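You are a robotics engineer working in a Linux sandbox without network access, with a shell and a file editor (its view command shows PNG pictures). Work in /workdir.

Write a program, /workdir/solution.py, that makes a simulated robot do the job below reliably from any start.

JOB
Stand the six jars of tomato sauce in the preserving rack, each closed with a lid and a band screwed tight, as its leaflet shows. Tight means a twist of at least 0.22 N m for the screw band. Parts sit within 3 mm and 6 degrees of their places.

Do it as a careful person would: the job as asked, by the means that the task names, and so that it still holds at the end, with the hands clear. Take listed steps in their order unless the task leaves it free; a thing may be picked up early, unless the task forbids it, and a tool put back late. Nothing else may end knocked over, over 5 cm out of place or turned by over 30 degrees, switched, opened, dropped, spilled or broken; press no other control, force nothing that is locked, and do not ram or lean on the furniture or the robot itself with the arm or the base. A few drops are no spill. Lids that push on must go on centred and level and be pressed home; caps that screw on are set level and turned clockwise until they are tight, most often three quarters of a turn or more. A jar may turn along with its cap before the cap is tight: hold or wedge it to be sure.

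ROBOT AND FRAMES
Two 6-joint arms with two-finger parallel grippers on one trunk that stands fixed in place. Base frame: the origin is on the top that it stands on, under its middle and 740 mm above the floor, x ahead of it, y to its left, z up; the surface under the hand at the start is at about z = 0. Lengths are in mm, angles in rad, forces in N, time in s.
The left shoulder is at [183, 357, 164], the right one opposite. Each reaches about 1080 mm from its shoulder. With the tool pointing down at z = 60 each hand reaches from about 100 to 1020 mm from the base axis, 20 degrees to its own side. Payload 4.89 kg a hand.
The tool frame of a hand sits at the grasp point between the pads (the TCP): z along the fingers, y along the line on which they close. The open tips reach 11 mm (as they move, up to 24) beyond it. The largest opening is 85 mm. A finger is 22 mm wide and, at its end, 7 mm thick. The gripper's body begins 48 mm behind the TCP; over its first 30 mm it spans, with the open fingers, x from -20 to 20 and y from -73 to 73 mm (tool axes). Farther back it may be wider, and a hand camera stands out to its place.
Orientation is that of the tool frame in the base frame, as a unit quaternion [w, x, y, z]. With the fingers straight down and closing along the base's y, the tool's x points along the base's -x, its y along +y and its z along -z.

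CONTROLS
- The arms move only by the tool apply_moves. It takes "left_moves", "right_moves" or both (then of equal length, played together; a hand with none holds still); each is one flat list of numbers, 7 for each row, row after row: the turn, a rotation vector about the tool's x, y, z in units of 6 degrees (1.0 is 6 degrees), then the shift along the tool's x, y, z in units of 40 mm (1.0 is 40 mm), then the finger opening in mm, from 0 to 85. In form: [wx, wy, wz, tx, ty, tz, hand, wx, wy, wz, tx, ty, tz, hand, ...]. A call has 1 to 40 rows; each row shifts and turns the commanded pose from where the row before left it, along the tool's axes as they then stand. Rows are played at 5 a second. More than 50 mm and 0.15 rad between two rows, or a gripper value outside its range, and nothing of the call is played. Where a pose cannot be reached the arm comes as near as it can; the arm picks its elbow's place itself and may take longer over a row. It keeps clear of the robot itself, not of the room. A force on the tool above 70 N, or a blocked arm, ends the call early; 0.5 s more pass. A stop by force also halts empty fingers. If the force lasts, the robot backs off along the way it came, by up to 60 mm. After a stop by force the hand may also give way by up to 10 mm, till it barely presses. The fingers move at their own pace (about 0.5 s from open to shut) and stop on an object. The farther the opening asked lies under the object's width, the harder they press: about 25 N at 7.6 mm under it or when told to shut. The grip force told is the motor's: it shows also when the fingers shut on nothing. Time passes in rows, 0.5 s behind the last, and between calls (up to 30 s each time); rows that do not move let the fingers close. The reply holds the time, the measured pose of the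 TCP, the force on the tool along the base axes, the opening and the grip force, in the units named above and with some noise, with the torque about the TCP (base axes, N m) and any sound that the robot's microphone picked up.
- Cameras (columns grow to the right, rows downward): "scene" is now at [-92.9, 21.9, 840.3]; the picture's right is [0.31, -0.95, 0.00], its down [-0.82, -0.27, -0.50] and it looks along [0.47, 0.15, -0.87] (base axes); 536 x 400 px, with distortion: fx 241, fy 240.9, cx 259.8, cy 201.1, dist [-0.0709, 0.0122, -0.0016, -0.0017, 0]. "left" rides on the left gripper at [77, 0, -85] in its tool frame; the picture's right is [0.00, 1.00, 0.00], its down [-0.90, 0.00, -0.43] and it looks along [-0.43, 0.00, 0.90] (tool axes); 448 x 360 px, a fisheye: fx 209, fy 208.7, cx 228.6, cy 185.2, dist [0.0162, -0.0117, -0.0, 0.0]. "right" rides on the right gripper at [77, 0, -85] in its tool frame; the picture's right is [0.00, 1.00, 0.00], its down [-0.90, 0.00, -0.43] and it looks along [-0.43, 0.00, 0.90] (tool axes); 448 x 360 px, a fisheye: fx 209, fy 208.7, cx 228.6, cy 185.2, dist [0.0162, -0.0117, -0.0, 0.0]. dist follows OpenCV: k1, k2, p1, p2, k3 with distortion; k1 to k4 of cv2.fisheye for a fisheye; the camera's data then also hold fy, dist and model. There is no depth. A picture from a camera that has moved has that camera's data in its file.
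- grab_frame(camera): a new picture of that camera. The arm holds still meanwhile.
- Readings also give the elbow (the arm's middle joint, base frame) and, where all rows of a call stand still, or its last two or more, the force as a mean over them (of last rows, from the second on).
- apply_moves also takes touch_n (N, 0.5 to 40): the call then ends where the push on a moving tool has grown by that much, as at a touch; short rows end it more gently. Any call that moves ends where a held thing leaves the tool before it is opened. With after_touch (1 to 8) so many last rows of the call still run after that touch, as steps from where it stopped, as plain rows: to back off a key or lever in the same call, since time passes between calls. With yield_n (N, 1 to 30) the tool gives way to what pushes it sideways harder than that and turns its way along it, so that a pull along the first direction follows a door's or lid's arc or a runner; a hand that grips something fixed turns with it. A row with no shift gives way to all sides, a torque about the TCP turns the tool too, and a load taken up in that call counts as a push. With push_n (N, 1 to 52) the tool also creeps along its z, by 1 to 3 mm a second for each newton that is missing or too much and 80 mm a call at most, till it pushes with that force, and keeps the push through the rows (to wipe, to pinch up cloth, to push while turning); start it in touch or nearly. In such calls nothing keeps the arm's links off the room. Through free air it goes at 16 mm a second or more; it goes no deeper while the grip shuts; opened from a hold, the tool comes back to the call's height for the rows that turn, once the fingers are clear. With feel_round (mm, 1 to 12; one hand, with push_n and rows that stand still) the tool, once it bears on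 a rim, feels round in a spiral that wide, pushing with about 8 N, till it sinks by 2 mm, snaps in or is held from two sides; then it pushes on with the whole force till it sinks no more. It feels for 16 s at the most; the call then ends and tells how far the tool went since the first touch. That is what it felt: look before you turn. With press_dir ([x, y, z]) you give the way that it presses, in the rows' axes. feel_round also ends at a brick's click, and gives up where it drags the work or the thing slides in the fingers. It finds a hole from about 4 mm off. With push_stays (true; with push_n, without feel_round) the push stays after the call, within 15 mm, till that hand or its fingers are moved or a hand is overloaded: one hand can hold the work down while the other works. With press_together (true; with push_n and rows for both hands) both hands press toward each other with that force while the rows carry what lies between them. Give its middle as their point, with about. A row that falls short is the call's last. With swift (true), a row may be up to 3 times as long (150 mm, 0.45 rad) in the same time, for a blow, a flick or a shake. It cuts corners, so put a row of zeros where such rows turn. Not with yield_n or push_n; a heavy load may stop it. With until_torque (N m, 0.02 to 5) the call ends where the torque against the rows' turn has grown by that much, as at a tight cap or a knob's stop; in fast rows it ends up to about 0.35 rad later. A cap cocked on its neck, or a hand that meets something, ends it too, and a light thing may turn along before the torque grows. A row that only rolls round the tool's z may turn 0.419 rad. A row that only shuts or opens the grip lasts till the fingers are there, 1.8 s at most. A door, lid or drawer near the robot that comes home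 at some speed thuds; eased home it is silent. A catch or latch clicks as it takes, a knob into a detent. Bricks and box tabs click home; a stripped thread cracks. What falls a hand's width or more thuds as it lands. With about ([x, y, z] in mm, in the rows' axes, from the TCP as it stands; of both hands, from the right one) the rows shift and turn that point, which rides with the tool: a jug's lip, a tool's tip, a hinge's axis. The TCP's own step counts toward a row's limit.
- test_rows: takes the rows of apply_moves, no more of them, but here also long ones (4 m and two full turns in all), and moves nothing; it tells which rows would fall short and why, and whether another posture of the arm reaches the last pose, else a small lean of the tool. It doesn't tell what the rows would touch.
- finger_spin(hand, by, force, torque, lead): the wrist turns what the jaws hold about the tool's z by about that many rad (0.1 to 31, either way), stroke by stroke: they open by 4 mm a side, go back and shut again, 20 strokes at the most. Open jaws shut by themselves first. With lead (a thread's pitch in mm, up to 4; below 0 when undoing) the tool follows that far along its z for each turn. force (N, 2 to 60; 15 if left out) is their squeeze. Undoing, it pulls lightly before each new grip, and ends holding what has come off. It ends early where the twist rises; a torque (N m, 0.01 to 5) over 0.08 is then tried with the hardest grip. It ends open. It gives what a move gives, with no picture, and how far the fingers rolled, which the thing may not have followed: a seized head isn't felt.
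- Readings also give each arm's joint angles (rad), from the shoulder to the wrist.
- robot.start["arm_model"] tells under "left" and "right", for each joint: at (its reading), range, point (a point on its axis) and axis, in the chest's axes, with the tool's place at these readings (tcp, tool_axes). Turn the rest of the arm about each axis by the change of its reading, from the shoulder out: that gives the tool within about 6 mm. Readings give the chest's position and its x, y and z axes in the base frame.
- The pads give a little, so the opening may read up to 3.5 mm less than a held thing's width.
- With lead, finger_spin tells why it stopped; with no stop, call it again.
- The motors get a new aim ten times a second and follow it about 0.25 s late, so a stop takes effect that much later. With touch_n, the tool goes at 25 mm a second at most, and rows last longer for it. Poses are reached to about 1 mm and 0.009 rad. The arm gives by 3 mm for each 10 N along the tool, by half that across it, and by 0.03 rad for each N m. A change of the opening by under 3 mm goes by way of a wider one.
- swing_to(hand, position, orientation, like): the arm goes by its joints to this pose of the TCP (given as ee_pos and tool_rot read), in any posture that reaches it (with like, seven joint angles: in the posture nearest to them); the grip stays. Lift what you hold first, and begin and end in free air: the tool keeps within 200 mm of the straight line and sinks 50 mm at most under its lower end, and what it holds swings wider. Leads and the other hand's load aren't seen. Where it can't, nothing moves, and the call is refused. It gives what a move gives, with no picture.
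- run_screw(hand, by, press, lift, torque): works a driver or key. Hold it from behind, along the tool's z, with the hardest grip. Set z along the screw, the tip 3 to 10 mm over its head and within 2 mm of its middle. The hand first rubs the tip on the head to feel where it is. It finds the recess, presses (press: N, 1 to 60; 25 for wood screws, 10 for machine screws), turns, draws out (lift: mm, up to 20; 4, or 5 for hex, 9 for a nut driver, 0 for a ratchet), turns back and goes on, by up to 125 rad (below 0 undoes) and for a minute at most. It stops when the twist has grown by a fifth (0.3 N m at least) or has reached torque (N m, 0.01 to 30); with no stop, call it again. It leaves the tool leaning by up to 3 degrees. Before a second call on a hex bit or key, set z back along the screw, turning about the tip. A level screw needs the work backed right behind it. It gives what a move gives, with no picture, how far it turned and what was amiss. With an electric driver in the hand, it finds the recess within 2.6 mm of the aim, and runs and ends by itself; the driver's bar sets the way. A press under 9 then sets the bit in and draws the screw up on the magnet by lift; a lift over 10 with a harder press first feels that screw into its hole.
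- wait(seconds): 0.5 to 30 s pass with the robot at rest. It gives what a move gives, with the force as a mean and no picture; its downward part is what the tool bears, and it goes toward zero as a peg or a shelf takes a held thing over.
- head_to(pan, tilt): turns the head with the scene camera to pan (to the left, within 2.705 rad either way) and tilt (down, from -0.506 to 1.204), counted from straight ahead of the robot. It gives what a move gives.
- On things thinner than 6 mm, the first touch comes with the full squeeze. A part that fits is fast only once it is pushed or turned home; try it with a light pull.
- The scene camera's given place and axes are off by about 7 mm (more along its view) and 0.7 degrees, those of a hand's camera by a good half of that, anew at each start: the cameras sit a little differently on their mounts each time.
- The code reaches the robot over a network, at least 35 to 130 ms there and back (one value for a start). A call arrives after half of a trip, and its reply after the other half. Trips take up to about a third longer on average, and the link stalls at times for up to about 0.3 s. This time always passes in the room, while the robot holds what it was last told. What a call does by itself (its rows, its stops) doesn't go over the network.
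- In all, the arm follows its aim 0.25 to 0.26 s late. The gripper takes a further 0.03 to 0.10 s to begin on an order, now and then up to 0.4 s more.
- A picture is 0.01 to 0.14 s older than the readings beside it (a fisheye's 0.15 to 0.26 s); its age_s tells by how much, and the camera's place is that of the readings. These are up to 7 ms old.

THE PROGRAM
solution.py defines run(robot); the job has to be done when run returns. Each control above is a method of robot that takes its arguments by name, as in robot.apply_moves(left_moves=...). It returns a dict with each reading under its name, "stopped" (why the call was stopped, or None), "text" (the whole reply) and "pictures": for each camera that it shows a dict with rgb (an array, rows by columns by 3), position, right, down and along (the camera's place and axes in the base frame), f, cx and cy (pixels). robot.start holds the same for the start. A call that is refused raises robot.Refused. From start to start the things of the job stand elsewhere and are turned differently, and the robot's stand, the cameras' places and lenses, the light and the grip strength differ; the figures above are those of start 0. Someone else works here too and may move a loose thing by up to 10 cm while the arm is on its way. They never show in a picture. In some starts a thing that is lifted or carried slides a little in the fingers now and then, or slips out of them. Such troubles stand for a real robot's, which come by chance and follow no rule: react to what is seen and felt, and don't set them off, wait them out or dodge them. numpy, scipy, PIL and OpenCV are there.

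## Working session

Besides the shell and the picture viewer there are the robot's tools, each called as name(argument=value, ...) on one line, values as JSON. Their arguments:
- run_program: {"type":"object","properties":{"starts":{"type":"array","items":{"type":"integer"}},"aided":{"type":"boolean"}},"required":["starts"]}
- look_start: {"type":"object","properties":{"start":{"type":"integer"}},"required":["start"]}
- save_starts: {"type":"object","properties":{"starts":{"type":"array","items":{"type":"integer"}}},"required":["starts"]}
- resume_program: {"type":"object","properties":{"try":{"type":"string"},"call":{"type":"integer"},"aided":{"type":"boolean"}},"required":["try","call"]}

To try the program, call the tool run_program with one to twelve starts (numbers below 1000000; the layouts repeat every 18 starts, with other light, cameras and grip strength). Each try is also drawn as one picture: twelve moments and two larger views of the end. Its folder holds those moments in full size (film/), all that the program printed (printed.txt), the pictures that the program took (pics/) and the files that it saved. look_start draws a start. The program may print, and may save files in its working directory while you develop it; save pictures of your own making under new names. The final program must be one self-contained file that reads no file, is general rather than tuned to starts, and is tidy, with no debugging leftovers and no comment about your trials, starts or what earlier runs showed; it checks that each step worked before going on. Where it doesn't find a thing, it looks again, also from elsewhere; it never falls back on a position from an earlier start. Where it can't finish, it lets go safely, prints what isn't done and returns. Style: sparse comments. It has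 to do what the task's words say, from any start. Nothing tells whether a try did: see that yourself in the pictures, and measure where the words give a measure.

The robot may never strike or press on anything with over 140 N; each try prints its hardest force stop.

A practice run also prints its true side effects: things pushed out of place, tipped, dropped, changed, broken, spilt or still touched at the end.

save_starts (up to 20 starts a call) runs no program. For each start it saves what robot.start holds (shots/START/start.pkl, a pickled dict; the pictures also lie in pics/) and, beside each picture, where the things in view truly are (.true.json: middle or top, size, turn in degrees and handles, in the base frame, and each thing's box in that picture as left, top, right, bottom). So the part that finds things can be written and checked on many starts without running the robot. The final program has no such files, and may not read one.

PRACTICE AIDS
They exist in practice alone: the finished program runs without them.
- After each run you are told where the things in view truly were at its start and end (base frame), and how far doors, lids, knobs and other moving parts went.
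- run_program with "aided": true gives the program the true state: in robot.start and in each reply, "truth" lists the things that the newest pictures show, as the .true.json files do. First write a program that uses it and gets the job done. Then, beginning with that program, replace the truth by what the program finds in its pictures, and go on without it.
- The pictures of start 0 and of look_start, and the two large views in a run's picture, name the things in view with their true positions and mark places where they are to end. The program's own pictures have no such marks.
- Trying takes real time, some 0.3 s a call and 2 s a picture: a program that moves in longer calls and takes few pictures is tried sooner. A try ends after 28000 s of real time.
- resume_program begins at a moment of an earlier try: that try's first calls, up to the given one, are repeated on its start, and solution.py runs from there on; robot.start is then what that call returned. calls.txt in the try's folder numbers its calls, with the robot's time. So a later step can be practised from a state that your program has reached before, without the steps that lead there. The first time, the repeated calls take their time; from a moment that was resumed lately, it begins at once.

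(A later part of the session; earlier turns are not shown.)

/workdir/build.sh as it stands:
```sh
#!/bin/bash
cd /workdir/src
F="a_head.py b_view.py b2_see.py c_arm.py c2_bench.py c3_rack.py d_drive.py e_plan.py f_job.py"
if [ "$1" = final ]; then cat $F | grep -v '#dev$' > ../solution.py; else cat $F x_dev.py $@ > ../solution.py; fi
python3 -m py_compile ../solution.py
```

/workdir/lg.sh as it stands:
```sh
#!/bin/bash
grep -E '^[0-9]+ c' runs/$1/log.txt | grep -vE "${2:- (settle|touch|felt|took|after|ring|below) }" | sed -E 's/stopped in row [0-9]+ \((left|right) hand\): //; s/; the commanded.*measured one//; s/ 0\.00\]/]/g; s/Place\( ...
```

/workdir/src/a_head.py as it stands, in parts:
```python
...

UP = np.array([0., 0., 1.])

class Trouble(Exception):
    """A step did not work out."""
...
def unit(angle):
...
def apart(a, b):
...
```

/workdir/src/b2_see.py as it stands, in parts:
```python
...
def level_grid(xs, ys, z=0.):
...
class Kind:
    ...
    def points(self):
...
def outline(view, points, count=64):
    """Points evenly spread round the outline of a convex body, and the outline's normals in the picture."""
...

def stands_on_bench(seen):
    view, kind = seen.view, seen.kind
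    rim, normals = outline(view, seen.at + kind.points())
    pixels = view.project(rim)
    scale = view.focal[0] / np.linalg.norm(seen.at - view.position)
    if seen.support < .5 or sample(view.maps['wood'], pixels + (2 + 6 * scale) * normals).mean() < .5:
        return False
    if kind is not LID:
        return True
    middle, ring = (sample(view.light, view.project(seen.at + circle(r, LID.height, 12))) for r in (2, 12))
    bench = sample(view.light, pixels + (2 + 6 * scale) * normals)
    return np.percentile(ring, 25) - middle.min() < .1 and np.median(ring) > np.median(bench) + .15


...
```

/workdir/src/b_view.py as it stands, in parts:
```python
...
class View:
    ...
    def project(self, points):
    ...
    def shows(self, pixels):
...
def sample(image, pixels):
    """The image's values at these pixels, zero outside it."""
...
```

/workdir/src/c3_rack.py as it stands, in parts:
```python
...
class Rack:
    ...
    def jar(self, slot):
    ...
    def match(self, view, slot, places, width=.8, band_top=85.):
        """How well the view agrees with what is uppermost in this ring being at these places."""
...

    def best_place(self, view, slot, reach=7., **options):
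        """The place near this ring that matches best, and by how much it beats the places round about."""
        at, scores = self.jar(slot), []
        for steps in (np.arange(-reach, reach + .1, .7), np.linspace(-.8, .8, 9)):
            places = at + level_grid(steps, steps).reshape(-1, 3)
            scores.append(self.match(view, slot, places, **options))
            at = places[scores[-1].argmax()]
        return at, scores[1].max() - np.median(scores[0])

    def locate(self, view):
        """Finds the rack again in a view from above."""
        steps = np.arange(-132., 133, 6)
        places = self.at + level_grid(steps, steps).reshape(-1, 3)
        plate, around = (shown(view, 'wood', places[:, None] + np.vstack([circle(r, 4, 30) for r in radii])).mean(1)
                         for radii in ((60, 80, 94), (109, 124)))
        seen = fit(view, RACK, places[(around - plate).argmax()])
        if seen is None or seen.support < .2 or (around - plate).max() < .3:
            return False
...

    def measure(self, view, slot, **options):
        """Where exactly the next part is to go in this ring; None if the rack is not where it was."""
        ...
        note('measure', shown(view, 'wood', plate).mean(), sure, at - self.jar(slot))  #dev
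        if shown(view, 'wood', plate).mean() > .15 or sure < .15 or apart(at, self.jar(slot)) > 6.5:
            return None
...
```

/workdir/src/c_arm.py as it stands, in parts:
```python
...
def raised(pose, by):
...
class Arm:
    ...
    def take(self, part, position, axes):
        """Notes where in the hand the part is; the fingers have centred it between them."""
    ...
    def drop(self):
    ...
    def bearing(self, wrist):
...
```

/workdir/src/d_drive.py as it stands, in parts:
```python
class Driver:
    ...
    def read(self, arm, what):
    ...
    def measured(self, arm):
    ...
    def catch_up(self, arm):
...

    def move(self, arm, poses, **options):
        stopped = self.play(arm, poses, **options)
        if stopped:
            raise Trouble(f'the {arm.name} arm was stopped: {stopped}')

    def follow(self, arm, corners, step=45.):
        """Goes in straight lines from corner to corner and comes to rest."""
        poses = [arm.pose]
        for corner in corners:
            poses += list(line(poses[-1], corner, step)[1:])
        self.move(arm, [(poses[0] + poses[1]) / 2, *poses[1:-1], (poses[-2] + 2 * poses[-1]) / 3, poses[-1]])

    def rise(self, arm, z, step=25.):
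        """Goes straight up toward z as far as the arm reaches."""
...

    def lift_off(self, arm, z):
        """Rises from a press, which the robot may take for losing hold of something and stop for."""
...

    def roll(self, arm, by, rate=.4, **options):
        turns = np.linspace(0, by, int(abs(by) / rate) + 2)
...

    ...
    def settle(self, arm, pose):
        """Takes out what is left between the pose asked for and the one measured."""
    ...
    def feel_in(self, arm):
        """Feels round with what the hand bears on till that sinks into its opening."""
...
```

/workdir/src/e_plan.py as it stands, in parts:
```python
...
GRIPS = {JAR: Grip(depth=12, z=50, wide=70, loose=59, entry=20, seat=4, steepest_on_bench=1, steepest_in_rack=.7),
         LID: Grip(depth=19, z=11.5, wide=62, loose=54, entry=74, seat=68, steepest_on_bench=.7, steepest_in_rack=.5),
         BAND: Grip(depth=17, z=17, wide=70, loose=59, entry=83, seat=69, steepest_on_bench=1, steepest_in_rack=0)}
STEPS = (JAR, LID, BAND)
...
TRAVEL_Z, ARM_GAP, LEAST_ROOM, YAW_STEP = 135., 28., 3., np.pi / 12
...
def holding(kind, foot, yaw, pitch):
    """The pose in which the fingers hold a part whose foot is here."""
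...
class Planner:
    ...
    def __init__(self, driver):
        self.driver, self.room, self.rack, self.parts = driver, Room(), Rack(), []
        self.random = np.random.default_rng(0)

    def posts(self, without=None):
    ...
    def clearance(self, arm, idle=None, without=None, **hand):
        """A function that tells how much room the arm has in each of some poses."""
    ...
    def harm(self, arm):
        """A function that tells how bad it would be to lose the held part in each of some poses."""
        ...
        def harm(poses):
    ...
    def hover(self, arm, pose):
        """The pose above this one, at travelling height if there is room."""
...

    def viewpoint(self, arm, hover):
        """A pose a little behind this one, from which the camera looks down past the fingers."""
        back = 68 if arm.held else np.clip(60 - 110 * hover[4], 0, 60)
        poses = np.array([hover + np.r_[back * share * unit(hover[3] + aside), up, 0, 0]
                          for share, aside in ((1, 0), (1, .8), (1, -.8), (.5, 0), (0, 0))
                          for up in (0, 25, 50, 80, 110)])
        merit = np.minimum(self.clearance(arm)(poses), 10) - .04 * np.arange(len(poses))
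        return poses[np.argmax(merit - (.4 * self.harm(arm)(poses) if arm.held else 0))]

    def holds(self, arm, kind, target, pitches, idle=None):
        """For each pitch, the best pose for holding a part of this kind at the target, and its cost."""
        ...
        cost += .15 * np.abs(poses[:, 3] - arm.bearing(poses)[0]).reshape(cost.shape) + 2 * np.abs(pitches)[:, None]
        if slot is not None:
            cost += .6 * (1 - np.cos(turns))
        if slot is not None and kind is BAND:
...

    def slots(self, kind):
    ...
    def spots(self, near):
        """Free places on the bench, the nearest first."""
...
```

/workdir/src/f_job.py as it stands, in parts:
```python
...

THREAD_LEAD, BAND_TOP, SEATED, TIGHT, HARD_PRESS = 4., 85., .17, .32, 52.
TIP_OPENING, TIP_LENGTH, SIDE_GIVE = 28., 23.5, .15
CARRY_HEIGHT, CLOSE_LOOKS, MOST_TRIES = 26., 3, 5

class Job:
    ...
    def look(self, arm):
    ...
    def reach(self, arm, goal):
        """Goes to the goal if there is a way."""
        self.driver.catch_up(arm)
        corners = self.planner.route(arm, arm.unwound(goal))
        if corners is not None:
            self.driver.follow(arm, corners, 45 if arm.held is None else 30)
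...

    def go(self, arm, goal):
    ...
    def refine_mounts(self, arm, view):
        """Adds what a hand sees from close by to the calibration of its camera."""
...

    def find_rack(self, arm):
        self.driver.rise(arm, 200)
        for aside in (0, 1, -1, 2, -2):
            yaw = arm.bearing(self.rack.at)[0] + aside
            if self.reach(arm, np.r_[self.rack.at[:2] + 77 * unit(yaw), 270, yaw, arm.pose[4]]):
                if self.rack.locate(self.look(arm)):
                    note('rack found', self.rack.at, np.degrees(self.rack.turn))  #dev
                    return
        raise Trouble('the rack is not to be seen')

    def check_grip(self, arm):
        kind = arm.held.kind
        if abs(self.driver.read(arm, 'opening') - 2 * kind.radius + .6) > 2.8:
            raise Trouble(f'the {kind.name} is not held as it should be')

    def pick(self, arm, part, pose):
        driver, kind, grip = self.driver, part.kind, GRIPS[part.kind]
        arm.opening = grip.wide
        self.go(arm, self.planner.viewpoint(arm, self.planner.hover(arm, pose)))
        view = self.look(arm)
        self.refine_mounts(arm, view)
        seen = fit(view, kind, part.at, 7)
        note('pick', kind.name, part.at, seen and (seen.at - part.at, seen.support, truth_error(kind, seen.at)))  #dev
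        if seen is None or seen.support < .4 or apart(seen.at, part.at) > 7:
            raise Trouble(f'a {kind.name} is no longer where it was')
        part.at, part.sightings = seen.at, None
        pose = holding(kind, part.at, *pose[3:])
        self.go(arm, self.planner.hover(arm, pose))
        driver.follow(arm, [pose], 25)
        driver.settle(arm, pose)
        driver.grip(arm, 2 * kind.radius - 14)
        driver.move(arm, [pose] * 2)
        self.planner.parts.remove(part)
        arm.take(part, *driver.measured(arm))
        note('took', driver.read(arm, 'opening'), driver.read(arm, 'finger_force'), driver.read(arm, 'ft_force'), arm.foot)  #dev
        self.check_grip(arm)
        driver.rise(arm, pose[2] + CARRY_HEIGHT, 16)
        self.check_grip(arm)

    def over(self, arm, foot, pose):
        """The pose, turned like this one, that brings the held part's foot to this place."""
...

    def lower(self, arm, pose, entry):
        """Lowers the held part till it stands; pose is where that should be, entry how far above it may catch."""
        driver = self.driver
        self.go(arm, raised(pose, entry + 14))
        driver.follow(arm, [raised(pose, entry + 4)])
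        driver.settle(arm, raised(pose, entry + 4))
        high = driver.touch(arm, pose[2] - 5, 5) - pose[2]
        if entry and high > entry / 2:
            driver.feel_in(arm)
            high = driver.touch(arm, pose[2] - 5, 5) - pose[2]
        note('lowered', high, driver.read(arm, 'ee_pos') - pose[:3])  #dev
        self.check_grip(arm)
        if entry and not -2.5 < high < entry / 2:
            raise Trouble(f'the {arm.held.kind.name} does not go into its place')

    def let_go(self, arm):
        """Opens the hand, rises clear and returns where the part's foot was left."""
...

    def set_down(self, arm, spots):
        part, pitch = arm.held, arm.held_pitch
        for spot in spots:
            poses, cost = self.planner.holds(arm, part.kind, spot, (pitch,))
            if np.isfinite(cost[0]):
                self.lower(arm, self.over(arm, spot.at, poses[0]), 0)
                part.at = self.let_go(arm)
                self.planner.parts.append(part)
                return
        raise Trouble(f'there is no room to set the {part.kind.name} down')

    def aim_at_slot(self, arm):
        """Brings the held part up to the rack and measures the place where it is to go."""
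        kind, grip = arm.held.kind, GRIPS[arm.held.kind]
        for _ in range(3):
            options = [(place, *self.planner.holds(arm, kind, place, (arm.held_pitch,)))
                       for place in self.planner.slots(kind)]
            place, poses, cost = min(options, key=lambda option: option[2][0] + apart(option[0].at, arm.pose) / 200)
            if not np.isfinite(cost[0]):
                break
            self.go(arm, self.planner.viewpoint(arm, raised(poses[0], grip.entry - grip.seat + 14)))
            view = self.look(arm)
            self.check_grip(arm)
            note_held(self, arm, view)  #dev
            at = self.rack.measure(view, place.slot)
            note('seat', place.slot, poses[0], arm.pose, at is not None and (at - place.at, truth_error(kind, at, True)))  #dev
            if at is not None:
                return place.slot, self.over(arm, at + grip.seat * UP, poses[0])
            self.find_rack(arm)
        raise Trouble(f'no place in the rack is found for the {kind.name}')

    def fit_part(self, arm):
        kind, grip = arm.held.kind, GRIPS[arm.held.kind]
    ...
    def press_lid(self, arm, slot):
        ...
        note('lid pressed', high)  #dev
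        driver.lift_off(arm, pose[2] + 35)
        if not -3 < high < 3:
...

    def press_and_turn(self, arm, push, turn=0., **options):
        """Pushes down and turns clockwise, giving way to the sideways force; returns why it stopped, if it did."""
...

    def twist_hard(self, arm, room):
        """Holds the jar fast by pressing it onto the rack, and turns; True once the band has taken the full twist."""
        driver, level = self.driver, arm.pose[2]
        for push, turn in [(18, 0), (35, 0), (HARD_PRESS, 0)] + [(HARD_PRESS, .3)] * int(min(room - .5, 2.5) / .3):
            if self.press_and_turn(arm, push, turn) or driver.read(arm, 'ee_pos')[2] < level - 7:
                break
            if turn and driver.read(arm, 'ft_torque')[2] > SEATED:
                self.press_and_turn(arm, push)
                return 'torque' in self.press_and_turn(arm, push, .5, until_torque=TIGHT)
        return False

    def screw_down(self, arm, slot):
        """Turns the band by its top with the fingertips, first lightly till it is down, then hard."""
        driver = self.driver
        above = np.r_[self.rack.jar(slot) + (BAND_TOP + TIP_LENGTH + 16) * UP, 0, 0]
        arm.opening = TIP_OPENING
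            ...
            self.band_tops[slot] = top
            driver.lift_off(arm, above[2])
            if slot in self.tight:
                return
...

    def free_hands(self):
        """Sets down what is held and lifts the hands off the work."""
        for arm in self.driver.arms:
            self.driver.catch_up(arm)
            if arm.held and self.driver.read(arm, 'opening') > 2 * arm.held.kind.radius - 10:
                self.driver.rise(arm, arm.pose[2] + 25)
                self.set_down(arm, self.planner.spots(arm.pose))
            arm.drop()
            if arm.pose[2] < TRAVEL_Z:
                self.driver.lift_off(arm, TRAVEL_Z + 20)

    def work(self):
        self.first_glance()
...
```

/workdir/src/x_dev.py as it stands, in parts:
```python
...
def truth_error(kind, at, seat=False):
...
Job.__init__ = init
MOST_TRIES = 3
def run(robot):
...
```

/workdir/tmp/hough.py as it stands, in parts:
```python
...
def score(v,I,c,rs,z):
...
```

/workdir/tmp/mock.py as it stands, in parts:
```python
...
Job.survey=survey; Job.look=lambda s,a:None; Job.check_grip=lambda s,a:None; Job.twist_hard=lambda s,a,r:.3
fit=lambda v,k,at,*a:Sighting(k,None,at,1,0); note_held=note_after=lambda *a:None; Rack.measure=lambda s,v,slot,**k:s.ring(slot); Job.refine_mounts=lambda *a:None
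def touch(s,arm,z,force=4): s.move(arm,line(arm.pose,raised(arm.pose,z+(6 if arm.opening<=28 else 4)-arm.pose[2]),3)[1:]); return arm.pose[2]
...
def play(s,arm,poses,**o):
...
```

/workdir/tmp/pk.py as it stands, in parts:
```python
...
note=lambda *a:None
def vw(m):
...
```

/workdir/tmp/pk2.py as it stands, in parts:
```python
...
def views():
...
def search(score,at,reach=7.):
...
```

View /workdir/tmp/m1.png

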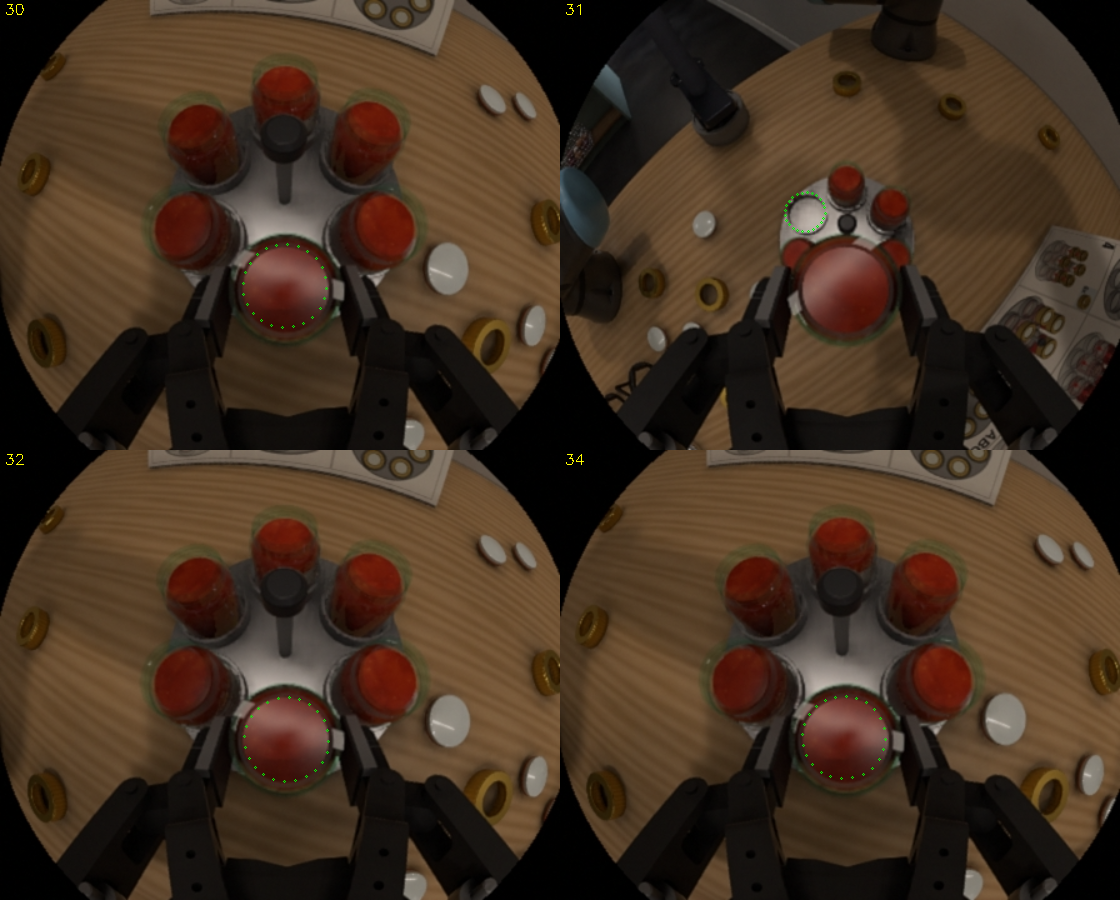

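```bash
cd /workdir && cp -r src tmp/src_020 && python3 - <<'E'
import re
def sub(f,a,b):
    s=open('src/'+f).read(); assert s.count(a)==1,(f,a,s.count(a)); open('src/'+f,'w').write(s.replace(a,b))
def cut(f,a,b,new):
    s=open('src/'+f).read(); i=s.index(a); j=s.index(b,i); open('src/'+f,'w').write(s[:i]+new+s[j:])

sub('b2_see.py','def stands_on_bench(seen):','''def search(score, at, reach):
    """The place near this one that scores best, and by how much it beats the places round about."""
    scores = []
    for steps in (np.arange(-reach, reach + .1, .7), np.linspace(-.8, .8, 9)):
        places = at + level_grid(steps, steps).reshape(-1, 3)
        scores.append(score(places))
        at = places[scores[-1].argmax()]
    return at, scores[1].max() - np.median(scores[0])


def outline_match(view, kind, places):
    """How clearly the colour of this kind of thing ends along its outline at each of these places."""
    rim, normals = outline(view, places.mean(0) + kind.points(), 48)
    pixels = view.project(places[:, None] + rim - places.mean(0))
    inner, outer = (sample(view.maps[kind.colour], pixels + way * normals) for way in (-1.3, 1.3))
    return (np.tanh((inner - outer) / .25) * view.shows(pixels)).mean(-1)


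def stands_on_bench(seen):''')

cut('c3_rack.py','    def best_place(','    def locate(','''    def best_place(self, view, slot, reach=7., **options):
        return search(lambda places: self.match(view, slot, places, **options), self.jar(slot), reach)

''')
sub('c3_rack.py','sure < .15 or','sure < .24 or')

cut('d_drive.py','    def move(','    def follow(','''    def move(self, arm, poses, **options):
        stopped = self.play(arm, poses, **options)
        # The robot takes the end of a press with the fingertips for the loss of a held thing.
        if stopped and 'left the tool' in stopped and arm.held is None:
            nearest = np.linalg.norm((poses - arm.pose) * [1, 1, 1, 200, 200], axis=1).argmin()
            stopped = self.play(arm, poses[nearest:], **options)
        if stopped:
            raise Trouble(f'the {arm.name} arm was stopped: {stopped}')

''')
cut('d_drive.py','    def lift_off(','    def roll(','')

sub('e_plan.py','''        self.random = np.random.default_rng(0)
''','''        self.random, self.tried = np.random.default_rng(0), []
''')
cut('e_plan.py','    def viewpoint(','    def holds(','''    def viewpoint(self, arm, hover):
        """A pose a little behind this one, from which the camera looks down past the fingers and what they hold."""
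        back = 68 if arm.held else np.clip(60 - 110 * hover[4], 0, 60)
        ways = ((1, 0), (1, .7), (1, -.7)) + (((1, 1.2), (1, -1.2)) if arm.held else ((.5, 0), (0, 0)))
        poses = np.array([hover + np.r_[back * share * unit(hover[3] + aside), up, 0, 0]
                          for share, aside in ways for up in (0, 25, 50, 80, 110)])
        merit = np.minimum(self.clearance(arm)(poses), 10) - .04 * np.arange(len(poses))
        return poses[np.argmax(merit - (.4 * self.harm(arm)(poses) if arm.held else 0))]

''')
sub('e_plan.py','''        if slot is not None:
            cost += .6''','''        for tried in (pose for *what, pose in self.tried if what == [arm, kind]):
            cost += 6 * (np.abs(poses - tried) < [20, 20, 20, .45, .1]).all(1).reshape(cost.shape)
        if slot is not None:
            cost += .6''')

sub('f_job.py','THREAD_LEAD, BAND_TOP, SEATED, TIGHT, HARD_PRESS = 4., 85., .17, .32, 52.','THREAD_LEAD, BAND_TOP, TIGHT, TORQUE_NOISE, HARD_PRESS = 4., 85., .22, .04, 52.')
sub('f_job.py','MOST_TRIES = 26., 3, 5','MOST_TRIES = 26., 3, 7')
cut('f_job.py','    def find_rack(','    def over(','''    def find_rack(self, arm):
        self.driver.rise(arm, 200)
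        for aside in (0, 1, -1, 2, -2):
            yaw = arm.bearing(self.rack.at)[0] + aside
            if self.reach(arm, np.r_[self.rack.at[:2] + 77 * unit(yaw), 270, yaw, arm.pose[4]]):
                view = self.look(arm)
                if self.rack.locate(view):
                    note('rack found', self.rack.at, np.degrees(self.rack.turn))  #dev
                    return view
        raise Trouble('the rack is not to be seen')

    def holds_well(self, arm):
        return abs(self.driver.read(arm, 'opening') - 2 * arm.held.kind.radius + .6) < 2.8

    def check_grip(self, arm):
        if not self.holds_well(arm):
            raise Trouble(f'the {arm.held.kind.name} has slipped in the fingers')

    def pick(self, arm, part, pose):
        driver, kind, grip = self.driver, part.kind, GRIPS[part.kind]
        self.planner.tried.append((arm, kind, pose))
        arm.opening = grip.wide
        self.go(arm, self.planner.viewpoint(arm, self.planner.hover(arm, pose)))
        view = self.look(arm)
        self.refine_mounts(arm, view)
        at, sure = search(lambda places: outline_match(view, kind, places), part.at, 8.4)
        note('pick', kind.name, part.at, at - part.at, sure, truth_error(kind, at))  #dev
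        if sure < .35 or apart(at, part.at) > 8:
            raise Trouble(f'a {kind.name} is no longer where it was')
        part.at, part.sightings = at, None
        pose = holding(kind, part.at, *pose[3:])
        self.go(arm, self.planner.hover(arm, pose))
        driver.follow(arm, [pose], 25)
        driver.settle(arm, pose)
        driver.grip(arm, 2 * kind.radius - 14)
        driver.move(arm, [pose] * 2)
        self.planner.parts.remove(part)
        arm.take(part, *driver.measured(arm))
        note('took', driver.read(arm, 'opening'), driver.read(arm, 'finger_force'), driver.read(arm, 'ft_force'), arm.foot)  #dev
        if not self.holds_well(arm):
            self.let_go(arm)
            raise Trouble(f'the fingers have missed a {kind.name}')
        driver.rise(arm, pose[2] + CARRY_HEIGHT, 16)
        self.check_grip(arm)

''')
cut('f_job.py','    def lower(','    def let_go(','''    def lower(self, arm, pose, entry):
        """Lowers the held part till it stands; pose is where that should be, entry how far above it may catch."""
        driver = self.driver
        self.go(arm, raised(pose, entry + 14))
        driver.follow(arm, [raised(pose, entry + 4)])
        driver.settle(arm, raised(pose, entry + 4))
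        high = driver.touch(arm, pose[2] - 9, 5) - pose[2]
        if high > entry - 3:
            driver.feel_in(arm)
            high = driver.touch(arm, pose[2] - 9, 5) - pose[2]
        note('lowered', high, driver.read(arm, 'ee_pos') - pose[:3])  #dev
        self.check_grip(arm)
        if not -9 < high <= entry - 3:
            raise Trouble(f'the {arm.held.kind.name} does not go into its place')

''')
cut('f_job.py','    def set_down(','    def fit_part(','''    def set_down(self, arm, spots):
        """Stands the held part on the first of the spots that it can be brought to, or else where it is."""
        part = arm.held
        for spot in spots:
            poses, cost = self.planner.holds(arm, part.kind, spot, (arm.held_pitch,))
            if np.isfinite(cost[0]) and self.reach(arm, self.over(arm, spot.at + 32 * UP, poses[0])):
                break
        self.driver.touch(arm, self.over(arm, -6 * UP, arm.pose)[2], 5)
        part.at = self.let_go(arm)
        self.planner.parts.append(part)

    def aim_at_slot(self, arm):
        """Brings the held part up to the rack and measures the place where it is to go."""
        kind, grip, overviews = arm.held.kind, GRIPS[arm.held.kind], []
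        for _ in range(3):
            options = [(place, *self.planner.holds(arm, kind, place, (arm.held_pitch,)))
                       for place in self.planner.slots(kind)]
            place, poses, cost = min(options, key=lambda option: option[2][0] + apart(option[0].at, arm.pose) / 200)
            if not np.isfinite(cost[0]):
                break
            self.go(arm, self.planner.viewpoint(arm, raised(poses[0], grip.entry - grip.seat + 14)))
            self.check_grip(arm)
            for view in (self.look(arm), *overviews):
                at = self.rack.measure(view, place.slot)
                note('seat', place.slot, poses[0], arm.pose, at is not None and (at - place.at, truth_error(kind, at, True)))  #dev
                if at is not None:
                    self.planner.tried.append((arm, kind, poses[0]))
                    return place.slot, self.over(arm, at + grip.seat * UP, poses[0])
            overviews = [self.find_rack(arm)]
        raise Trouble(f'no place in the rack is found for the {kind.name}')

''')
sub('f_job.py','driver.lift_off(arm, pose[2] + 35)','driver.rise(arm, pose[2] + 35, 12)')
cut('f_job.py','    def press_and_turn(','    def screw_down(','''    def twist_hard(self, arm, room):
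        """Holds the jar fast by pressing it onto the rack, and turns; True once the band has taken the full twist."""
        driver, level, twists = self.driver, arm.pose[2], []
        for push, turn in [(18, 0), (35, 0), (HARD_PRESS, 0)] + [(HARD_PRESS, .3)] * int(min(room, 3.1) / .3):
            relieved = arm.pose + np.r_[SIDE_GIVE * driver.read(arm, 'ft_force')[:2], 0, 0, 0]
            stopped = driver.play(arm, np.linspace(relieved, relieved - [0, 0, 0, turn, 0], 5), push_n=push)
            note('twist', push, turn, driver.read(arm, 'ft_torque'), driver.read(arm, 'ft_force'), driver.read(arm, 'ee_pos'), driver.read(arm, 'opening'))  #dev
            if stopped or driver.read(arm, 'ee_pos')[2] < level - 7:
                break
            twists.append(driver.read(arm, 'ft_torque')[2])
            if any(np.mean(twists[-count:]) > TIGHT + TORQUE_NOISE / count ** .5 for count in range(3, len(twists) - 2)):
                return True
        return False

''')
sub('f_job.py','''            driver.lift_off(arm, above[2])
''','''            driver.catch_up(arm)
            driver.rise(arm, above[2], 8)
''')
cut('f_job.py','    def free_hands(','    def work(','''    def free_hands(self):
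        """Sets down what is held and lifts the hands off the work."""
        for arm in self.driver.arms:
            self.driver.catch_up(arm)
            if arm.held and self.driver.read(arm, 'opening') > 2 * arm.held.kind.radius - 11:
                self.driver.rise(arm, arm.pose[2] + 25)
                self.set_down(arm, self.planner.spots(arm.pose))
            arm.drop()
            self.driver.rise(arm, TRAVEL_Z + 20, 12)

''')
sub('x_dev.py','MOST_TRIES = 3','MOST_TRIES = 4')
E
./build.sh && sed -i 's/^fit=lambda v,k,at,\*a:Sighting(k,None,at,1,0);/search=lambda f,at,r:(at,1); Job.holds_well=lambda s,a:True;/' tmp/mock.py && python3 - <<'E'
import sys; sys.path.insert(0,'tmp'); from pk2 import views,vw
import pk
from pk import *
for kind in STEPS:
    R=np.array([(apart(at,t),)+(lambda r:(apart(r[0],t),r[1]))(pk.search(lambda P,v=vw(m):outline_match(v,kind,P),at,8.4)) for n,k,at,t,m in views() if k==kind.name])
    h=R[:,0]<7; print(kind.name,np.percentile(R[h,1],[50,90,100]).round(2),np.percentile(R[h,2],[0,5,50]).round(2),R[~h,2].round(2)[:6])
E
grep -n "def touch" tmp/mock.py
```

```text
jar [0.9  1.6  2.25] [0.34 0.43 0.6 ] [0.01 0.02 0.01 0.01]
lid [0.65 1.29 2.23] [0.63 0.7  0.75] []
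band [0.69 1.22 1.41] [0.52 0.63 0.78] [0.79 0.8  0.81 0.79 0.81 0.8 ]
36:def touch(s,arm,z,force=4): s.move(arm,line(arm.pose,raised(arm.pose,z+(6 if arm.opening<=28 else 4)-arm.pose[2]),3)[1:]); return arm.pose[2]
```

```bash
cd /workdir && sed -i 's/if sure < .35 or/if sure < SURE or/' src/f_job.py && sed -i 's/sure < .24 or/sure < SURE or/' src/c3_rack.py && sed -i 's/^UP = np.array(\[0., 0., 1.\])/UP = np.array([0., 0., 1.])\nSURE = .24/' src/a_head.py && sed -i 's/z+(6 if arm.opening<=28 else 4)/z+(6 if arm.opening<=28 or z<60 else 9)/' tmp/mock.py && ./build.sh && (timeout 550 python3 tmp/mock.py 0,2,5,10 2>&1 | cut -c1-220)
```

```text
All six jars stand in the rack, closed and tight.
0 504s cpu 12 [7937. 1715.  774.   96.] L L L L L+0.65 L+0.65 L L L L L L+0.25 L L L L L L
All six jars stand in the rack, closed and tight.
2 544s cpu 14 [7023. 1405.  782.   79.] R R R R R L+0.45 L L L L R R+0.25 R R R R R-0.25* R R-0.45* R
All six jars stand in the rack, closed and tight.
5 532s cpu 21 [7655. 2389.  801.  126.] L L L L L NR L+0.45 L L L L L L+0.45 L L L L R(-0.9) R-0.65* L
All six jars stand in the rack, closed and tight.
10 508s cpu 11 [6631. 1414.  719.   78.] R R R R L+0.25 L+0.45 L L L L L R-0.45 R R R L L L
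```

run_program(starts=[27,30,21,33], aided=true)

```text
start 27: the program ran to its end; ended at 1000 s after 757 calls; force stops 1, the hardest at 70 N; side effects: none; picture: runs/022_start27/film.png
truly, at the start (base frame, mm): preserving rack middle [335.0, 36.0, 52.0], turned -95.0 degrees; sauce jar middle [371.0, 474.0, 35.0], turned 111.0 degrees; jar lid middle [315.0, -155.0, 8.0], turned 87.0 degrees; sauce jar middle [312.0, 236.0, 35.0], turned -1.0 degrees; jar lid middle [169.0, 4.0, 8.0], turned 174.0 degrees; sauce jar middle [454.0, 190.0, 35.0], turned -88.0 degrees; jar lid middle [147.0, -69.0, 8.0], turned 73.0 degrees; sauce jar middle [129.0, 262.0, 35.0], turned -81.0 degrees; jar lid middle [269.0, -296.0, 8.0], turned 152.0 degrees; sauce jar middle [590.0, 370.0, 35.0], turned -59.0 degrees; jar lid middle [207.0, -175.0, 8.0], turned 65.0 degrees; sauce jar middle [426.0, 285.0, 35.0], turned -142.0 degrees; jar lid middle [393.0, -189.0, 8.0], turned 93.0 degrees; screw band middle [232.0, 454.0, 11.0], turned 84.0 degrees; screw band middle [214.0, 357.0, 11.0], turned -31.0 degrees; screw band middle [335.0, 389.0, 11.0], turned -92.0 degrees
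truly, at the end (base frame, mm): preserving rack middle [336.0, 36.0, 52.0], turned -101.0 degrees; sauce jar middle [323.0, -30.0, 39.0], turned -54.0 degrees; jar lid middle [388.0, -8.0, 75.0], turned 16.0 degrees; sauce jar middle [348.0, 104.0, 39.0], turned -109.0 degrees; jar lid middle [272.0, 15.0, 75.0], turned 78.0 degrees; sauce jar middle [400.0, 60.0, 39.0], turned -163.0 degrees; jar lid middle [284.0, 82.0, 75.0], turned 147.0 degrees; sauce jar middle [272.0, 15.0, 39.0], turned 121.0 degrees; jar lid middle [401.0, 59.0, 75.0], turned 135.0 degrees; sauce jar middle [388.0, -7.0, 39.0], turned -116.0 degrees; jar lid middle [349.0, 105.0, 75.0], turned 70.0 degrees; sauce jar middle [284.0, 81.0, 39.0], turned -126.0 degrees; jar lid middle [323.0, -30.0, 75.0], turned 34.0 degrees; screw band middle [284.0, 81.0, 74.0], turned 179.0 degrees; screw band middle [388.0, -7.0, 74.0], turned -80.0 degrees; screw band middle [348.0, 104.0, 74.0], turned 41.0 degrees
All six jars stand in the rack, closed and tight.

start 30: the program ran to its end; ended at 497 s after 360 calls; force stops 0; side effects: none; picture: runs/022_start30/film.png
truly, at the start (base frame, mm): preserving rack middle [311.0, 36.0, 52.0], turned -99.0 degrees; sauce jar middle [218.0, 204.0, 35.0], turned -65.0 degrees; jar lid middle [234.0, -331.0, 8.0], turned 46.0 degrees; sauce jar middle [85.0, 271.0, 35.0], turned 145.0 degrees; jar lid middle [147.0, -130.0, 8.0], turned 154.0 degrees; sauce jar middle [415.0, 401.0, 35.0], turned 134.0 degrees; jar lid middle [299.0, -117.0, 8.0], turned -92.0 degrees; sauce jar middle [299.0, 498.0, 35.0], turned 177.0 degrees; jar lid middle [567.0, -244.0, 8.0], turned 129.0 degrees; sauce jar middle [324.0, 217.0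, 35.0], turned 157.0 degrees; jar lid middle [274.0, -257.0, 8.0], turned -80.0 degrees; sauce jar middle [399.0, 298.0, 35.0], turned 81.0 degrees; jar lid middle [529.0, -172.0, 8.0], turned 84.0 degrees; screw band middle [257.0, 337.0, 11.0], turned 12.0 degrees; screw band middle [97.0, 218.0, 11.0], turned -65.0 degrees; screw band middle [435.0, 492.0, 11.0], turned -37.0 degrees
truly, at the end (base frame, mm): preserving rack middle [322.0, 37.0, 52.0], turned -101.0 degrees; sauce jar middle [271.0, 80.0, 39.0], turned -15.0 degrees; jar lid middle [234.0, -331.0, 8.0], turned 46.0 degrees; sauce jar middle [258.0, 14.0, 39.0], turned 89.0 degrees; jar lid middle [147.0, -130.0, 8.0], turned 154.0 degrees; sauce jar middle [470.0, 380.0, 26.0], turned -135.0 degrees; jar lid middle [299.0, -117.0, 8.0], turned -92.0 degrees; sauce jar middle [310.0, -30.0, 39.0], turned 76.0 degrees; jar lid middle [567.0, -244.0, 8.0], turned 129.0 degrees; sauce jar middle [334.0, 104.0, 39.0], turned 161.0 degrees; jar lid middle [274.0, -257.0, 8.0], turned -80.0 degrees; sauce jar middle [385.0, 58.0, 39.0], turned 12.0 degrees; jar lid middle [529.0, -172.0, 8.0], turned 84.0 degrees; screw band middle [257.0, 337.0, 11.0], turned 12.0 degrees; screw band middle [97.0, 218.0, 11.0], turned -65.0 degrees; screw band middle [435.0, 492.0, 11.0], turned -37.0 degrees
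the fingers have missed a jar; looking again
no loose jar is to be seen; looking again
no loose jar is to be seen; looking again
no loose jar is to be seen; looking again
no loose jar is to be seen; looking again
a jar is no longer where it was; looking again
Giving up: no further step succeeds
Not done: 1 jars not fitted, 6 lids not fitted, 6 bands not fitted, 6 bands not tight

start 21: the program ran to its end; ended at 348 s after 273 calls; force stops 0; side effects: none; picture: runs/022_start21/film.png
truly, at the start (base frame, mm): preserving rack middle [305.0, -11.0, 52.0], turned -100.0 degrees; sauce jar middle [144.0, 168.0, 35.0], turned 156.0 degrees; jar lid middle [76.0, -97.0, 8.0], turned 150.0 degrees; sauce jar middle [68.0, 298.0, 35.0], turned 46.0 degrees; jar lid middle [278.0, -182.0, 8.0], turned -116.0 degrees; sauce jar middle [435.0, 444.0, 35.0], turned -115.0 degrees; jar lid middle [368.0, -167.0, 8.0], turned -84.0 degrees; sauce jar middle [155.0, 285.0, 35.0], turned -17.0 degrees; jar lid middle [78.0, -204.0, 8.0], turned 165.0 degrees; sauce jar middle [414.0, 179.0, 35.0], turned 8.0 degrees; jar lid middle [271.0, -364.0, 8.0], turned -54.0 degrees; sauce jar middle [444.0, 265.0, 35.0], turned -174.0 degrees; jar lid middle [358.0, -241.0, 8.0], turned -105.0 degrees; screw band middle [270.0, 419.0, 11.0], turned -149.0 degrees; screw band middle [309.0, 222.0, 11.0], turned -176.0 degrees; screw band middle [533.0, 281.0, 11.0], turned 132.0 degrees
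truly, at the end (base frame, mm): preserving rack middle [305.0, -11.0, 52.0], turned -100.0 degrees; sauce jar middle [253.0, 33.0, 39.0], turned 25.0 degrees; jar lid middle [76.0, -97.0, 8.0], turned 150.0 degrees; sauce jar middle [68.0, 298.0, 35.0], turned 46.0 degrees; jar lid middle [278.0, -182.0, 8.0], turned -116.0 degrees; sauce jar middle [294.0, -77.0, 39.0], turned 130.0 degrees; jar lid middle [368.0, -167.0, 8.0], turned -84.0 degrees; sauce jar middle [356.0, -53.0, 39.0], turned -12.0 degrees; jar lid middle [78.0, -204.0, 8.0], turned 165.0 degrees; sauce jar middle [317.0, 58.0, 39.0], turned 27.0 degrees; jar lid middle [271.0, -364.0, 8.0], turned -54.0 degrees; sauce jar middle [370.0, 13.0, 39.0], turned 132.0 degrees; jar lid middle [358.0, -241.0, 8.0], turned -105.0 degrees; screw band middle [270.0, 419.0, 11.0], turned -149.0 degrees; screw band middle [309.0, 222.0, 11.0], turned -176.0 degrees; screw band middle [533.0, 281.0, 11.0], turned 132.0 degrees
the right arm was stopped: right hand out of reach, approached as far as the arm can; looking again
the right arm was stopped: right hand out of reach, approached as far as the arm can; looking again
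the left arm was stopped: stopped in row 11 (left hand): the arm was blocked (forearm on something outside); the commanded pose is now the measured one; looking again
the left arm was stopped: stopped in row 11 (left hand): the arm was blocked (forearm on something outside); the commanded pose is now the measured one; looking again
the left arm was stopped: stopped in row 13 (left hand): the arm was blocked (forearm on something outside); the commanded pose is now the measured one; looking again
Giving up: no further step succeeds
Not done: 1 jars not fitted, 6 lids not fitted, 6 bands not fitted, 6 bands not tight

start 33: the program ran to its end; ended at 983 s after 738 calls; force stops 1, the hardest at 70 N; side effects: none; picture: runs/022_start33/film.png
truly, at the start (base frame, mm): preserving rack middle [377.0, 50.0, 52.0], turned -98.0 degrees; sauce jar middle [322.0, 409.0, 35.0], turned -162.0 degrees; jar lid middle [391.0, -118.0, 8.0], turned 124.0 degrees; sauce jar middle [352.0, 318.0, 35.0], turned -66.0 degrees; jar lid middle [481.0, -169.0, 8.0], turned 169.0 degrees; sauce jar middle [447.0, 230.0, 35.0], turned -126.0 degrees; jar lid middle [254.0, -199.0, 8.0], turned -19.0 degrees; sauce jar middle [197.0, 188.0, 35.0], turned -17.0 degrees; jar lid middle [137.0, 73.0, 8.0], turned -138.0 degrees; sauce jar middle [312.0, 232.0, 35.0], turned -96.0 degrees; jar lid middle [371.0, -214.0, 8.0], turned -61.0 degrees; sauce jar middle [145.0, 304.0, 35.0], turned -50.0 degrees; jar lid middle [260.0, -313.0, 8.0], turned 70.0 degrees; screw band middle [201.0, 436.0, 11.0], turned -103.0 degrees; screw band middle [404.0, 406.0, 11.0], turned -5.0 degrees; screw band middle [581.0, 417.0, 11.0], turned 89.0 degrees
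truly, at the end (base frame, mm): preserving rack middle [379.0, 50.0, 52.0], turned -98.0 degrees; sauce jar middle [432.0, 9.0, 39.0], turned 17.0 degrees; jar lid middle [432.0, 8.0, 75.0], turned 18.0 degrees; sauce jar middle [443.0, 76.0, 39.0], turned 165.0 degrees; jar lid middle [368.0, -18.0, 75.0], turned 16.0 degrees; sauce jar middle [389.0, 119.0, 39.0], turned -158.0 degrees; jar lid middle [443.0, 75.0, 75.0], turned 5.0 degrees; sauce jar middle [369.0, -19.0, 39.0], turned -169.0 degrees; jar lid middle [316.0, 26.0, 75.0], turned 88.0 degrees; sauce jar middle [325.0, 93.0, 39.0], turned -59.0 degrees; jar lid middle [389.0, 118.0, 75.0], turned 19.0 degrees; sauce jar middle [315.0, 25.0, 39.0], turned 132.0 degrees; jar lid middle [325.0, 93.0, 75.0], turned 16.0 degrees; screw band middle [325.0, 93.0, 74.0], turned 139.0 degrees; screw band middle [389.0, 119.0, 74.0], turned -91.0 degrees; screw band middle [443.0, 76.0, 74.0], turned -163.0 degrees
the left arm was stopped: stopped in row 2 (left hand): the force on the tool passed its limit at 70 N (the readings are from after the stop); the commanded pose is now the measured one; looking again
All six jars stand in the rack, closed and tight.
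```

```bash
cd /workdir; ./lg.sh 022_start30 " (settle|felt|after|ring|below|twist|touch|locate|measure) " | cut -c1-170 | head -48; echo; ./lg.sh 022_start21 " (settle|felt|after|ring|below|twist|touch|locate|measure|seat|lowered|took) " | cut -c1-170 | tail -24; ./lg.sh 022_start33 " (settle) " | grep -B8 -A4 "70 N" | cut -c1-160 | head -20;  ./lg.sh 022_start27 " (settle) " | grep -B5 -A4 "70 N" | cut -c1-160 | head -20
```

```text
42 c34 p7 survey 8 640.0 790.0 [310.95 34.81] 20.5 (6 6 6) [-0.00 0.01 0.01 0.39 0.51 5.62] [0.01 0.00 -0.00 -3.21 -1.55 2.37]
42 c34 p7 transfer right 0 2.75 [323.14 215.98 62.00 1.05] [322.25, 102.37 slot=1)
50 c38 p8 pick jar [323.14 215.98 -0.00] [0.00 -0.40] 0.64 [-0.86 -1.42]
59 c46 p8 took 51.7 24.8 [-0.20 -0.30 -0.10] [-0.25 -0.00 61.60]
63 c51 p9 seat 1 [322.25 102.37 66.00 1.14] [350.45 164.25 96.00 1.14] ([0.20 0.50] [0.74 -0.79])
72 c58 p9 lowered 0.2 [0.15 0.16 0.20]
75 c60 p9 transfer right 0 3.69 [217.06 203.16 62.00 2.09] [258.29,  78.88 slot=2)
78 c64 p10 pick jar [217.06 203.16 -0.00] [1.10 0.20] 0.488 [0.16 -0.64]
87 c72 p10 took 51.7 24.5 [0.50 0.00 1.30] [-0.67 -0.00 62.01]
92 c77 p11 seat 2 [258.29 78.88 66.00 2.98] [214.23 130.67 96.00 2.98] ([0.20 0.00] [0.73 -0.23])
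99 c82 p11 lowered 0.0933 [0.45 -1.17 0.09]
102 c84 p11 transfer right 0 3.78 [397.89 297.16 62.00 1.05] [375.51,  59.3  slot=0)
107 c88 p12 pick jar [397.89 297.16 -0.00] [0.20 -0.70] 0.624 [-0.91 -1.54]
114 c94 p12 took 52.4 24.8 [-0.30 -0.70 1.00] [0.28 -0.00 62.70]
120 c99 p13 seat 0 [375.51 59.30 66.00 -0.17] [434.04 93.92 96.00 -0.17] ([-0.70 0.50] [-0.14 -0.75])
147 c108 p13 lowered 0.000764 [5.11 -3.25]
150 c110 p13 transfer left 0 5.98 [414.42 400.91 62.00 0.26] [299.34, -31.75 slot=4)
159 c116 p14 pick jar [414.42 400.91 -0.00] [-0.50 -0.20] 0.664 [-1.08 -0.29]
167 c122 p14 took 38.4 0.1 [0.30 0.00 0.50] [0.32 0.00 61.80]
171 c124 p14 TROUBLE the fingers have missed a jar
214 c159 p22 survey 8 640.0 790.0 [316.26 35.03] 18.5 (2 6 6) [-0.01 0.01 0.01 -0.24 0.41 5.56] [0.01 0.00 -0.00 -2.75 -1.96 1.91]
214 c159 p22 transfer left 0 6.47 [298.73 496.32 62.00 0.26] [302.6, -32.1 slot=4)
224 c165 p23 pick jar [298.73 496.32 -0.00] [-0.50 1.60] 0.688 [-0.77 -0.08]
231 c171 p23 took 51.6 24.9 [0.10 0.70 0.60] [-0.50 -0.00 62.50]
240 c176 p24 seat 4 [302.60 -32.10 66.00 -1.51] [306.75 -99.97 96.00 -1.51] ([0.70 1.00] [0.54 -1.10])
265 c183 p24 lowered -0.198 [6.73 1.60 -0.20]
268 c185 p24 transfer left 0 9.19 [85.06 263.18 59.55 -1.57 0.65] [252.  ,  14.29 slot=3)
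273 c189 p25 pick jar [85.06 270.45 -0.00] [-0.50 0.50] 0.325 [-0.44 -0.05]
282 c197 p25 took 51.1 24.6 [-0.50 -1.20 1.20] [-30.16 -0.00 53.07]
289 c202 p26 seat 3 [245.94 10.28 63.55 -2.56 0.65] [226.75 -54.95 93.55 -2.56 0.65] ([4.80 -0.30] [-0.44 -0.71])
299 c209 p26 lowered -0.00521 [0.57 -0.62 -0.01]
303 c211 p26 TROUBLE no loose jar is to be seen
346 c245 p34 survey 8 640.0 790.0 [320.91 34.44] 20 (0 6 6) [-0.01 0.01 0.01 -0.23 0.17 5.44] [0.01 0.00 -0.00 -2.94 -1.84 1.94]
346 c245 p34 TROUBLE no loose jar is to be seen
391 c281 p43 survey 9 640.0 790.0 [321.56 33.55] 19.5 (0 6 6) [-0.01 0.01 0.01 -0.23 0.17 5.44] [0.01 0.00 -0.00 -2.94 -1.84 1.94]
391 c281 p43 TROUBLE no loose jar is to be seen
437 c317 p52 survey 9 640.0 790.0 [321.32 34.66] 19.5 (0 6 6) [-0.01 0.01 0.01 -0.23 0.17 5.44] [0.01 0.00 -0.00 -2.94 -1.84 1.94]
437 c317 p52 TROUBLE no loose jar is to be seen
483 c353 p61 survey 9 640.0 790.0 [320.57 34.56] 20 (1 6 6) [-0.01 0.01 0.01 -0.23 0.17 5.44] [0.01 0.00 -0.00 -2.94 -1.84 1.94]
483 c353 p61 transfer right 0 7.41 [464.67 363.64 62.00 1.05] [373.05,  -9.47 slot=5)
490 c357 p62 pick jar [464.67 363.64] [-0.70 8.00] 0.288 [-6.03 -8.36]
490 c357 p62 TROUBLE a jar is no longer where it was
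497 c360 p62 end real 577.8 cpu 18.2

74 c60 p9 transfer right 0 3.87 [443.46 265.40 62.00 0.79] [368.86,  12.76 slot=0)
77 c64 p10 pick jar [443.46 265.40 -0.00] [-0.70 -0.20] 0.632 [-1.24 0.20]
100 c83 p11 transfer left 0 6.7 [433.83 444.19 62.00 0.52] [292.71, -76.76 slot=4)
109 c89 p12 pick jar [433.83 444.19 -0.00] [0.20 0.20] 0.542 [-0.97 0.39]
138 c111 p13 transfer left 0 4.68 [146.54 166.04 61.63 -0.79 0.25] [253.8 ,  34.38 slot=2)
142 c115 p14 pick jar [144.44 168.14 -0.00] [-0.20 -0.20] 0.623 [0.24 -0.06]
166 c134 p15 transfer left 0 10.1 [159.43 279.34 59.55 -0.79 0.65] [356.78, -55.99 slot=5)
171 c138 p16 pick jar [154.29 284.48 -0.00] [0.90 -0.70] 0.557 [0.19 -1.22]
198 c159 p17 transfer right -0.9 17 [72.75 290.45 59.55 2.09 -0.65] [240.62, -32.57 slot=3)
208 c165 p18 pick jar [69.11 296.74 -0.00] [-2.30 2.60] 0.483 [-1.19 1.34]
211 c168 p18 TROUBLE the right arm was stopped: right hand out of reach, approached as far as the arm can
260 c207 p27 survey 9 600.0 740.0 [304.51 -10.19] 20 (1 6 6) [0.00 -0.00 -0.00 0.27 -2.40 -7.97] [-0.01 -0.01 -0.00 -0.01 -1.42]
260 c207 p27 transfer right -0.9 22.7 [71.37 291.00 59.55 2.09 -0.65] [240.15, -33.62 slot=3)
270 c213 p28 pick jar [67.74 297.29 -0.00] [-0.50 1.90] 0.455 [-0.76 1.19]
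273 c216 p28 TROUBLE the right arm was stopped: right hand out of reach, approached as far as the arm can
321 c254 p37 survey 9 690.0 740.0 [305.23 -9.97] 20 (1 6 6) [0.00 -0.00 -0.00 0.27 -2.40 -7.97] [-0.01 -0.01 -0.00 -0.01 -1.42]
321 c254 p37 transfer left 0 23.9 [68.91 290.13 59.55 1.57 -0.65] [240.86, -33.4  slot=3)
328 c258 p37 STOPPED the arm was blocked (forearm on something outside)
328 c258 p37 TROUBLE the left arm was stopped: the arm was blocked (forearm on something outside)
337 c265 p38 STOPPED the arm was blocked (forearm on something outside)
337 c265 p38 TROUBLE the left arm was stopped: the arm was blocked (forearm on something outside)
345 c271 p39 STOPPED the arm was blocked (forearm on something outside)
345 c271 p39 TROUBLE the left arm was stopped: the arm was blocked (forearm on something outside)
348 c273 p39 end real 395.9 cpu 12.8
826 c626 p53 twist 52 0 [0.10 0.28 -0.03] [-7.60 5.30 52.80] [327.00 90.40 108.50] 30
828 c627 p53 twist 52 0.3 [0.02 0.29 0.09] [-4.30 2.90 51.60] [326.50 90.20 108.40] 30
829 c628 p53 twist 52 0.3 [0.07 0.24 0.03] [-2.80 1.70 51.80] [326.40 90.20 108.20] 30
831 c629 p53 twist 52 0.3 [0.07 0.17] [-4.30 -1.10 52.00] [325.60 90.40 108.10] 30
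832 c630 p53 twist 52 0.3 [0.10 0.10 0.15] [-1.70 3.90 52.30] [325.10 90.50 107.90] 30
834 c631 p53 twist 52 0.3 [0.05 0.09 0.28] [-1.60 2.90 51.40] [325.00 91.50 107.60] 30.5
836 c632 p53 twist 52 0.3 [0.08 0.14 0.29] [-1.90 3.30 50.90] [325.00 91.80 107.50] 30.5
837 c633 p53 twist 52 0.3 [0.05 0.17 0.31] [-3.20 4.50 53.60] [325.40 92.20 107.70] 30.5
838 c634 p53 STOPPED the force on the tool passed its limit at 70 N (the readings are from after the stop)
838 c634 p53 TROUBLE the left arm was stopped: the force on the tool passed its limit at 70 N (the readings are from after the stop)
882 c669 p61 locate 0.573 0.656 3.39 (0.253 0.249 0.235 0.137 0.203 0.2)
882 c669 p61 survey 8 640.0 790.0 [379.26 49.83] 22 (0 0 1) [-0.00 0.00 0.00 -5.44 1.20 -0.26] [-0.00 -0.00 0.00 0.60 0.68 -5.38]
882 c669 p61 transfer right 0 5.02 [182.97 -297.06 32.31 1.31 0.45] [ 280., -130. slot=None)
889 c673 p62 pick band [181.06 -304.20] [0.00 -1.10] 0.762 None
752 c580 p50 band seen 3 ([1.10 -0.90] [0.75 -1.36])
758 c585 p50 touch T [272.60 11.70 108.90] [-1.00 0.30 1.10]
758 c585 p50 band top 85.4 5.8 [0.85 0.06]
760 c586 p50 twist 18 0 [0.09 0.14] [-2.90 4.20 18.10] [272.50 11.20 108.60] 28.2
761 c587 p50 twist 35 0 [0.05 0.15 -0.05] [-3.20 2.30 30.50] [272.60 11.20 108.30] 29.3
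762 c588 p50 STOPPED the force on the tool passed its limit at 70 N (the readings are from after the stop)
762 c588 p50 twist 52 0 [-0.25 0.04 -0.03] [-1.80 0.90 9.20] [272.70 10.80 108.70] 28.5
767 c593 p51 measure 0.0209 0.445 [1.10 1.80]
767 c593 p51 band seen 3 ([1.10 1.80] [0.85 -0.56])
771 c597 p51 touch T [273.00 12.20 109.20] [-0.40 0.20 1.20]
```

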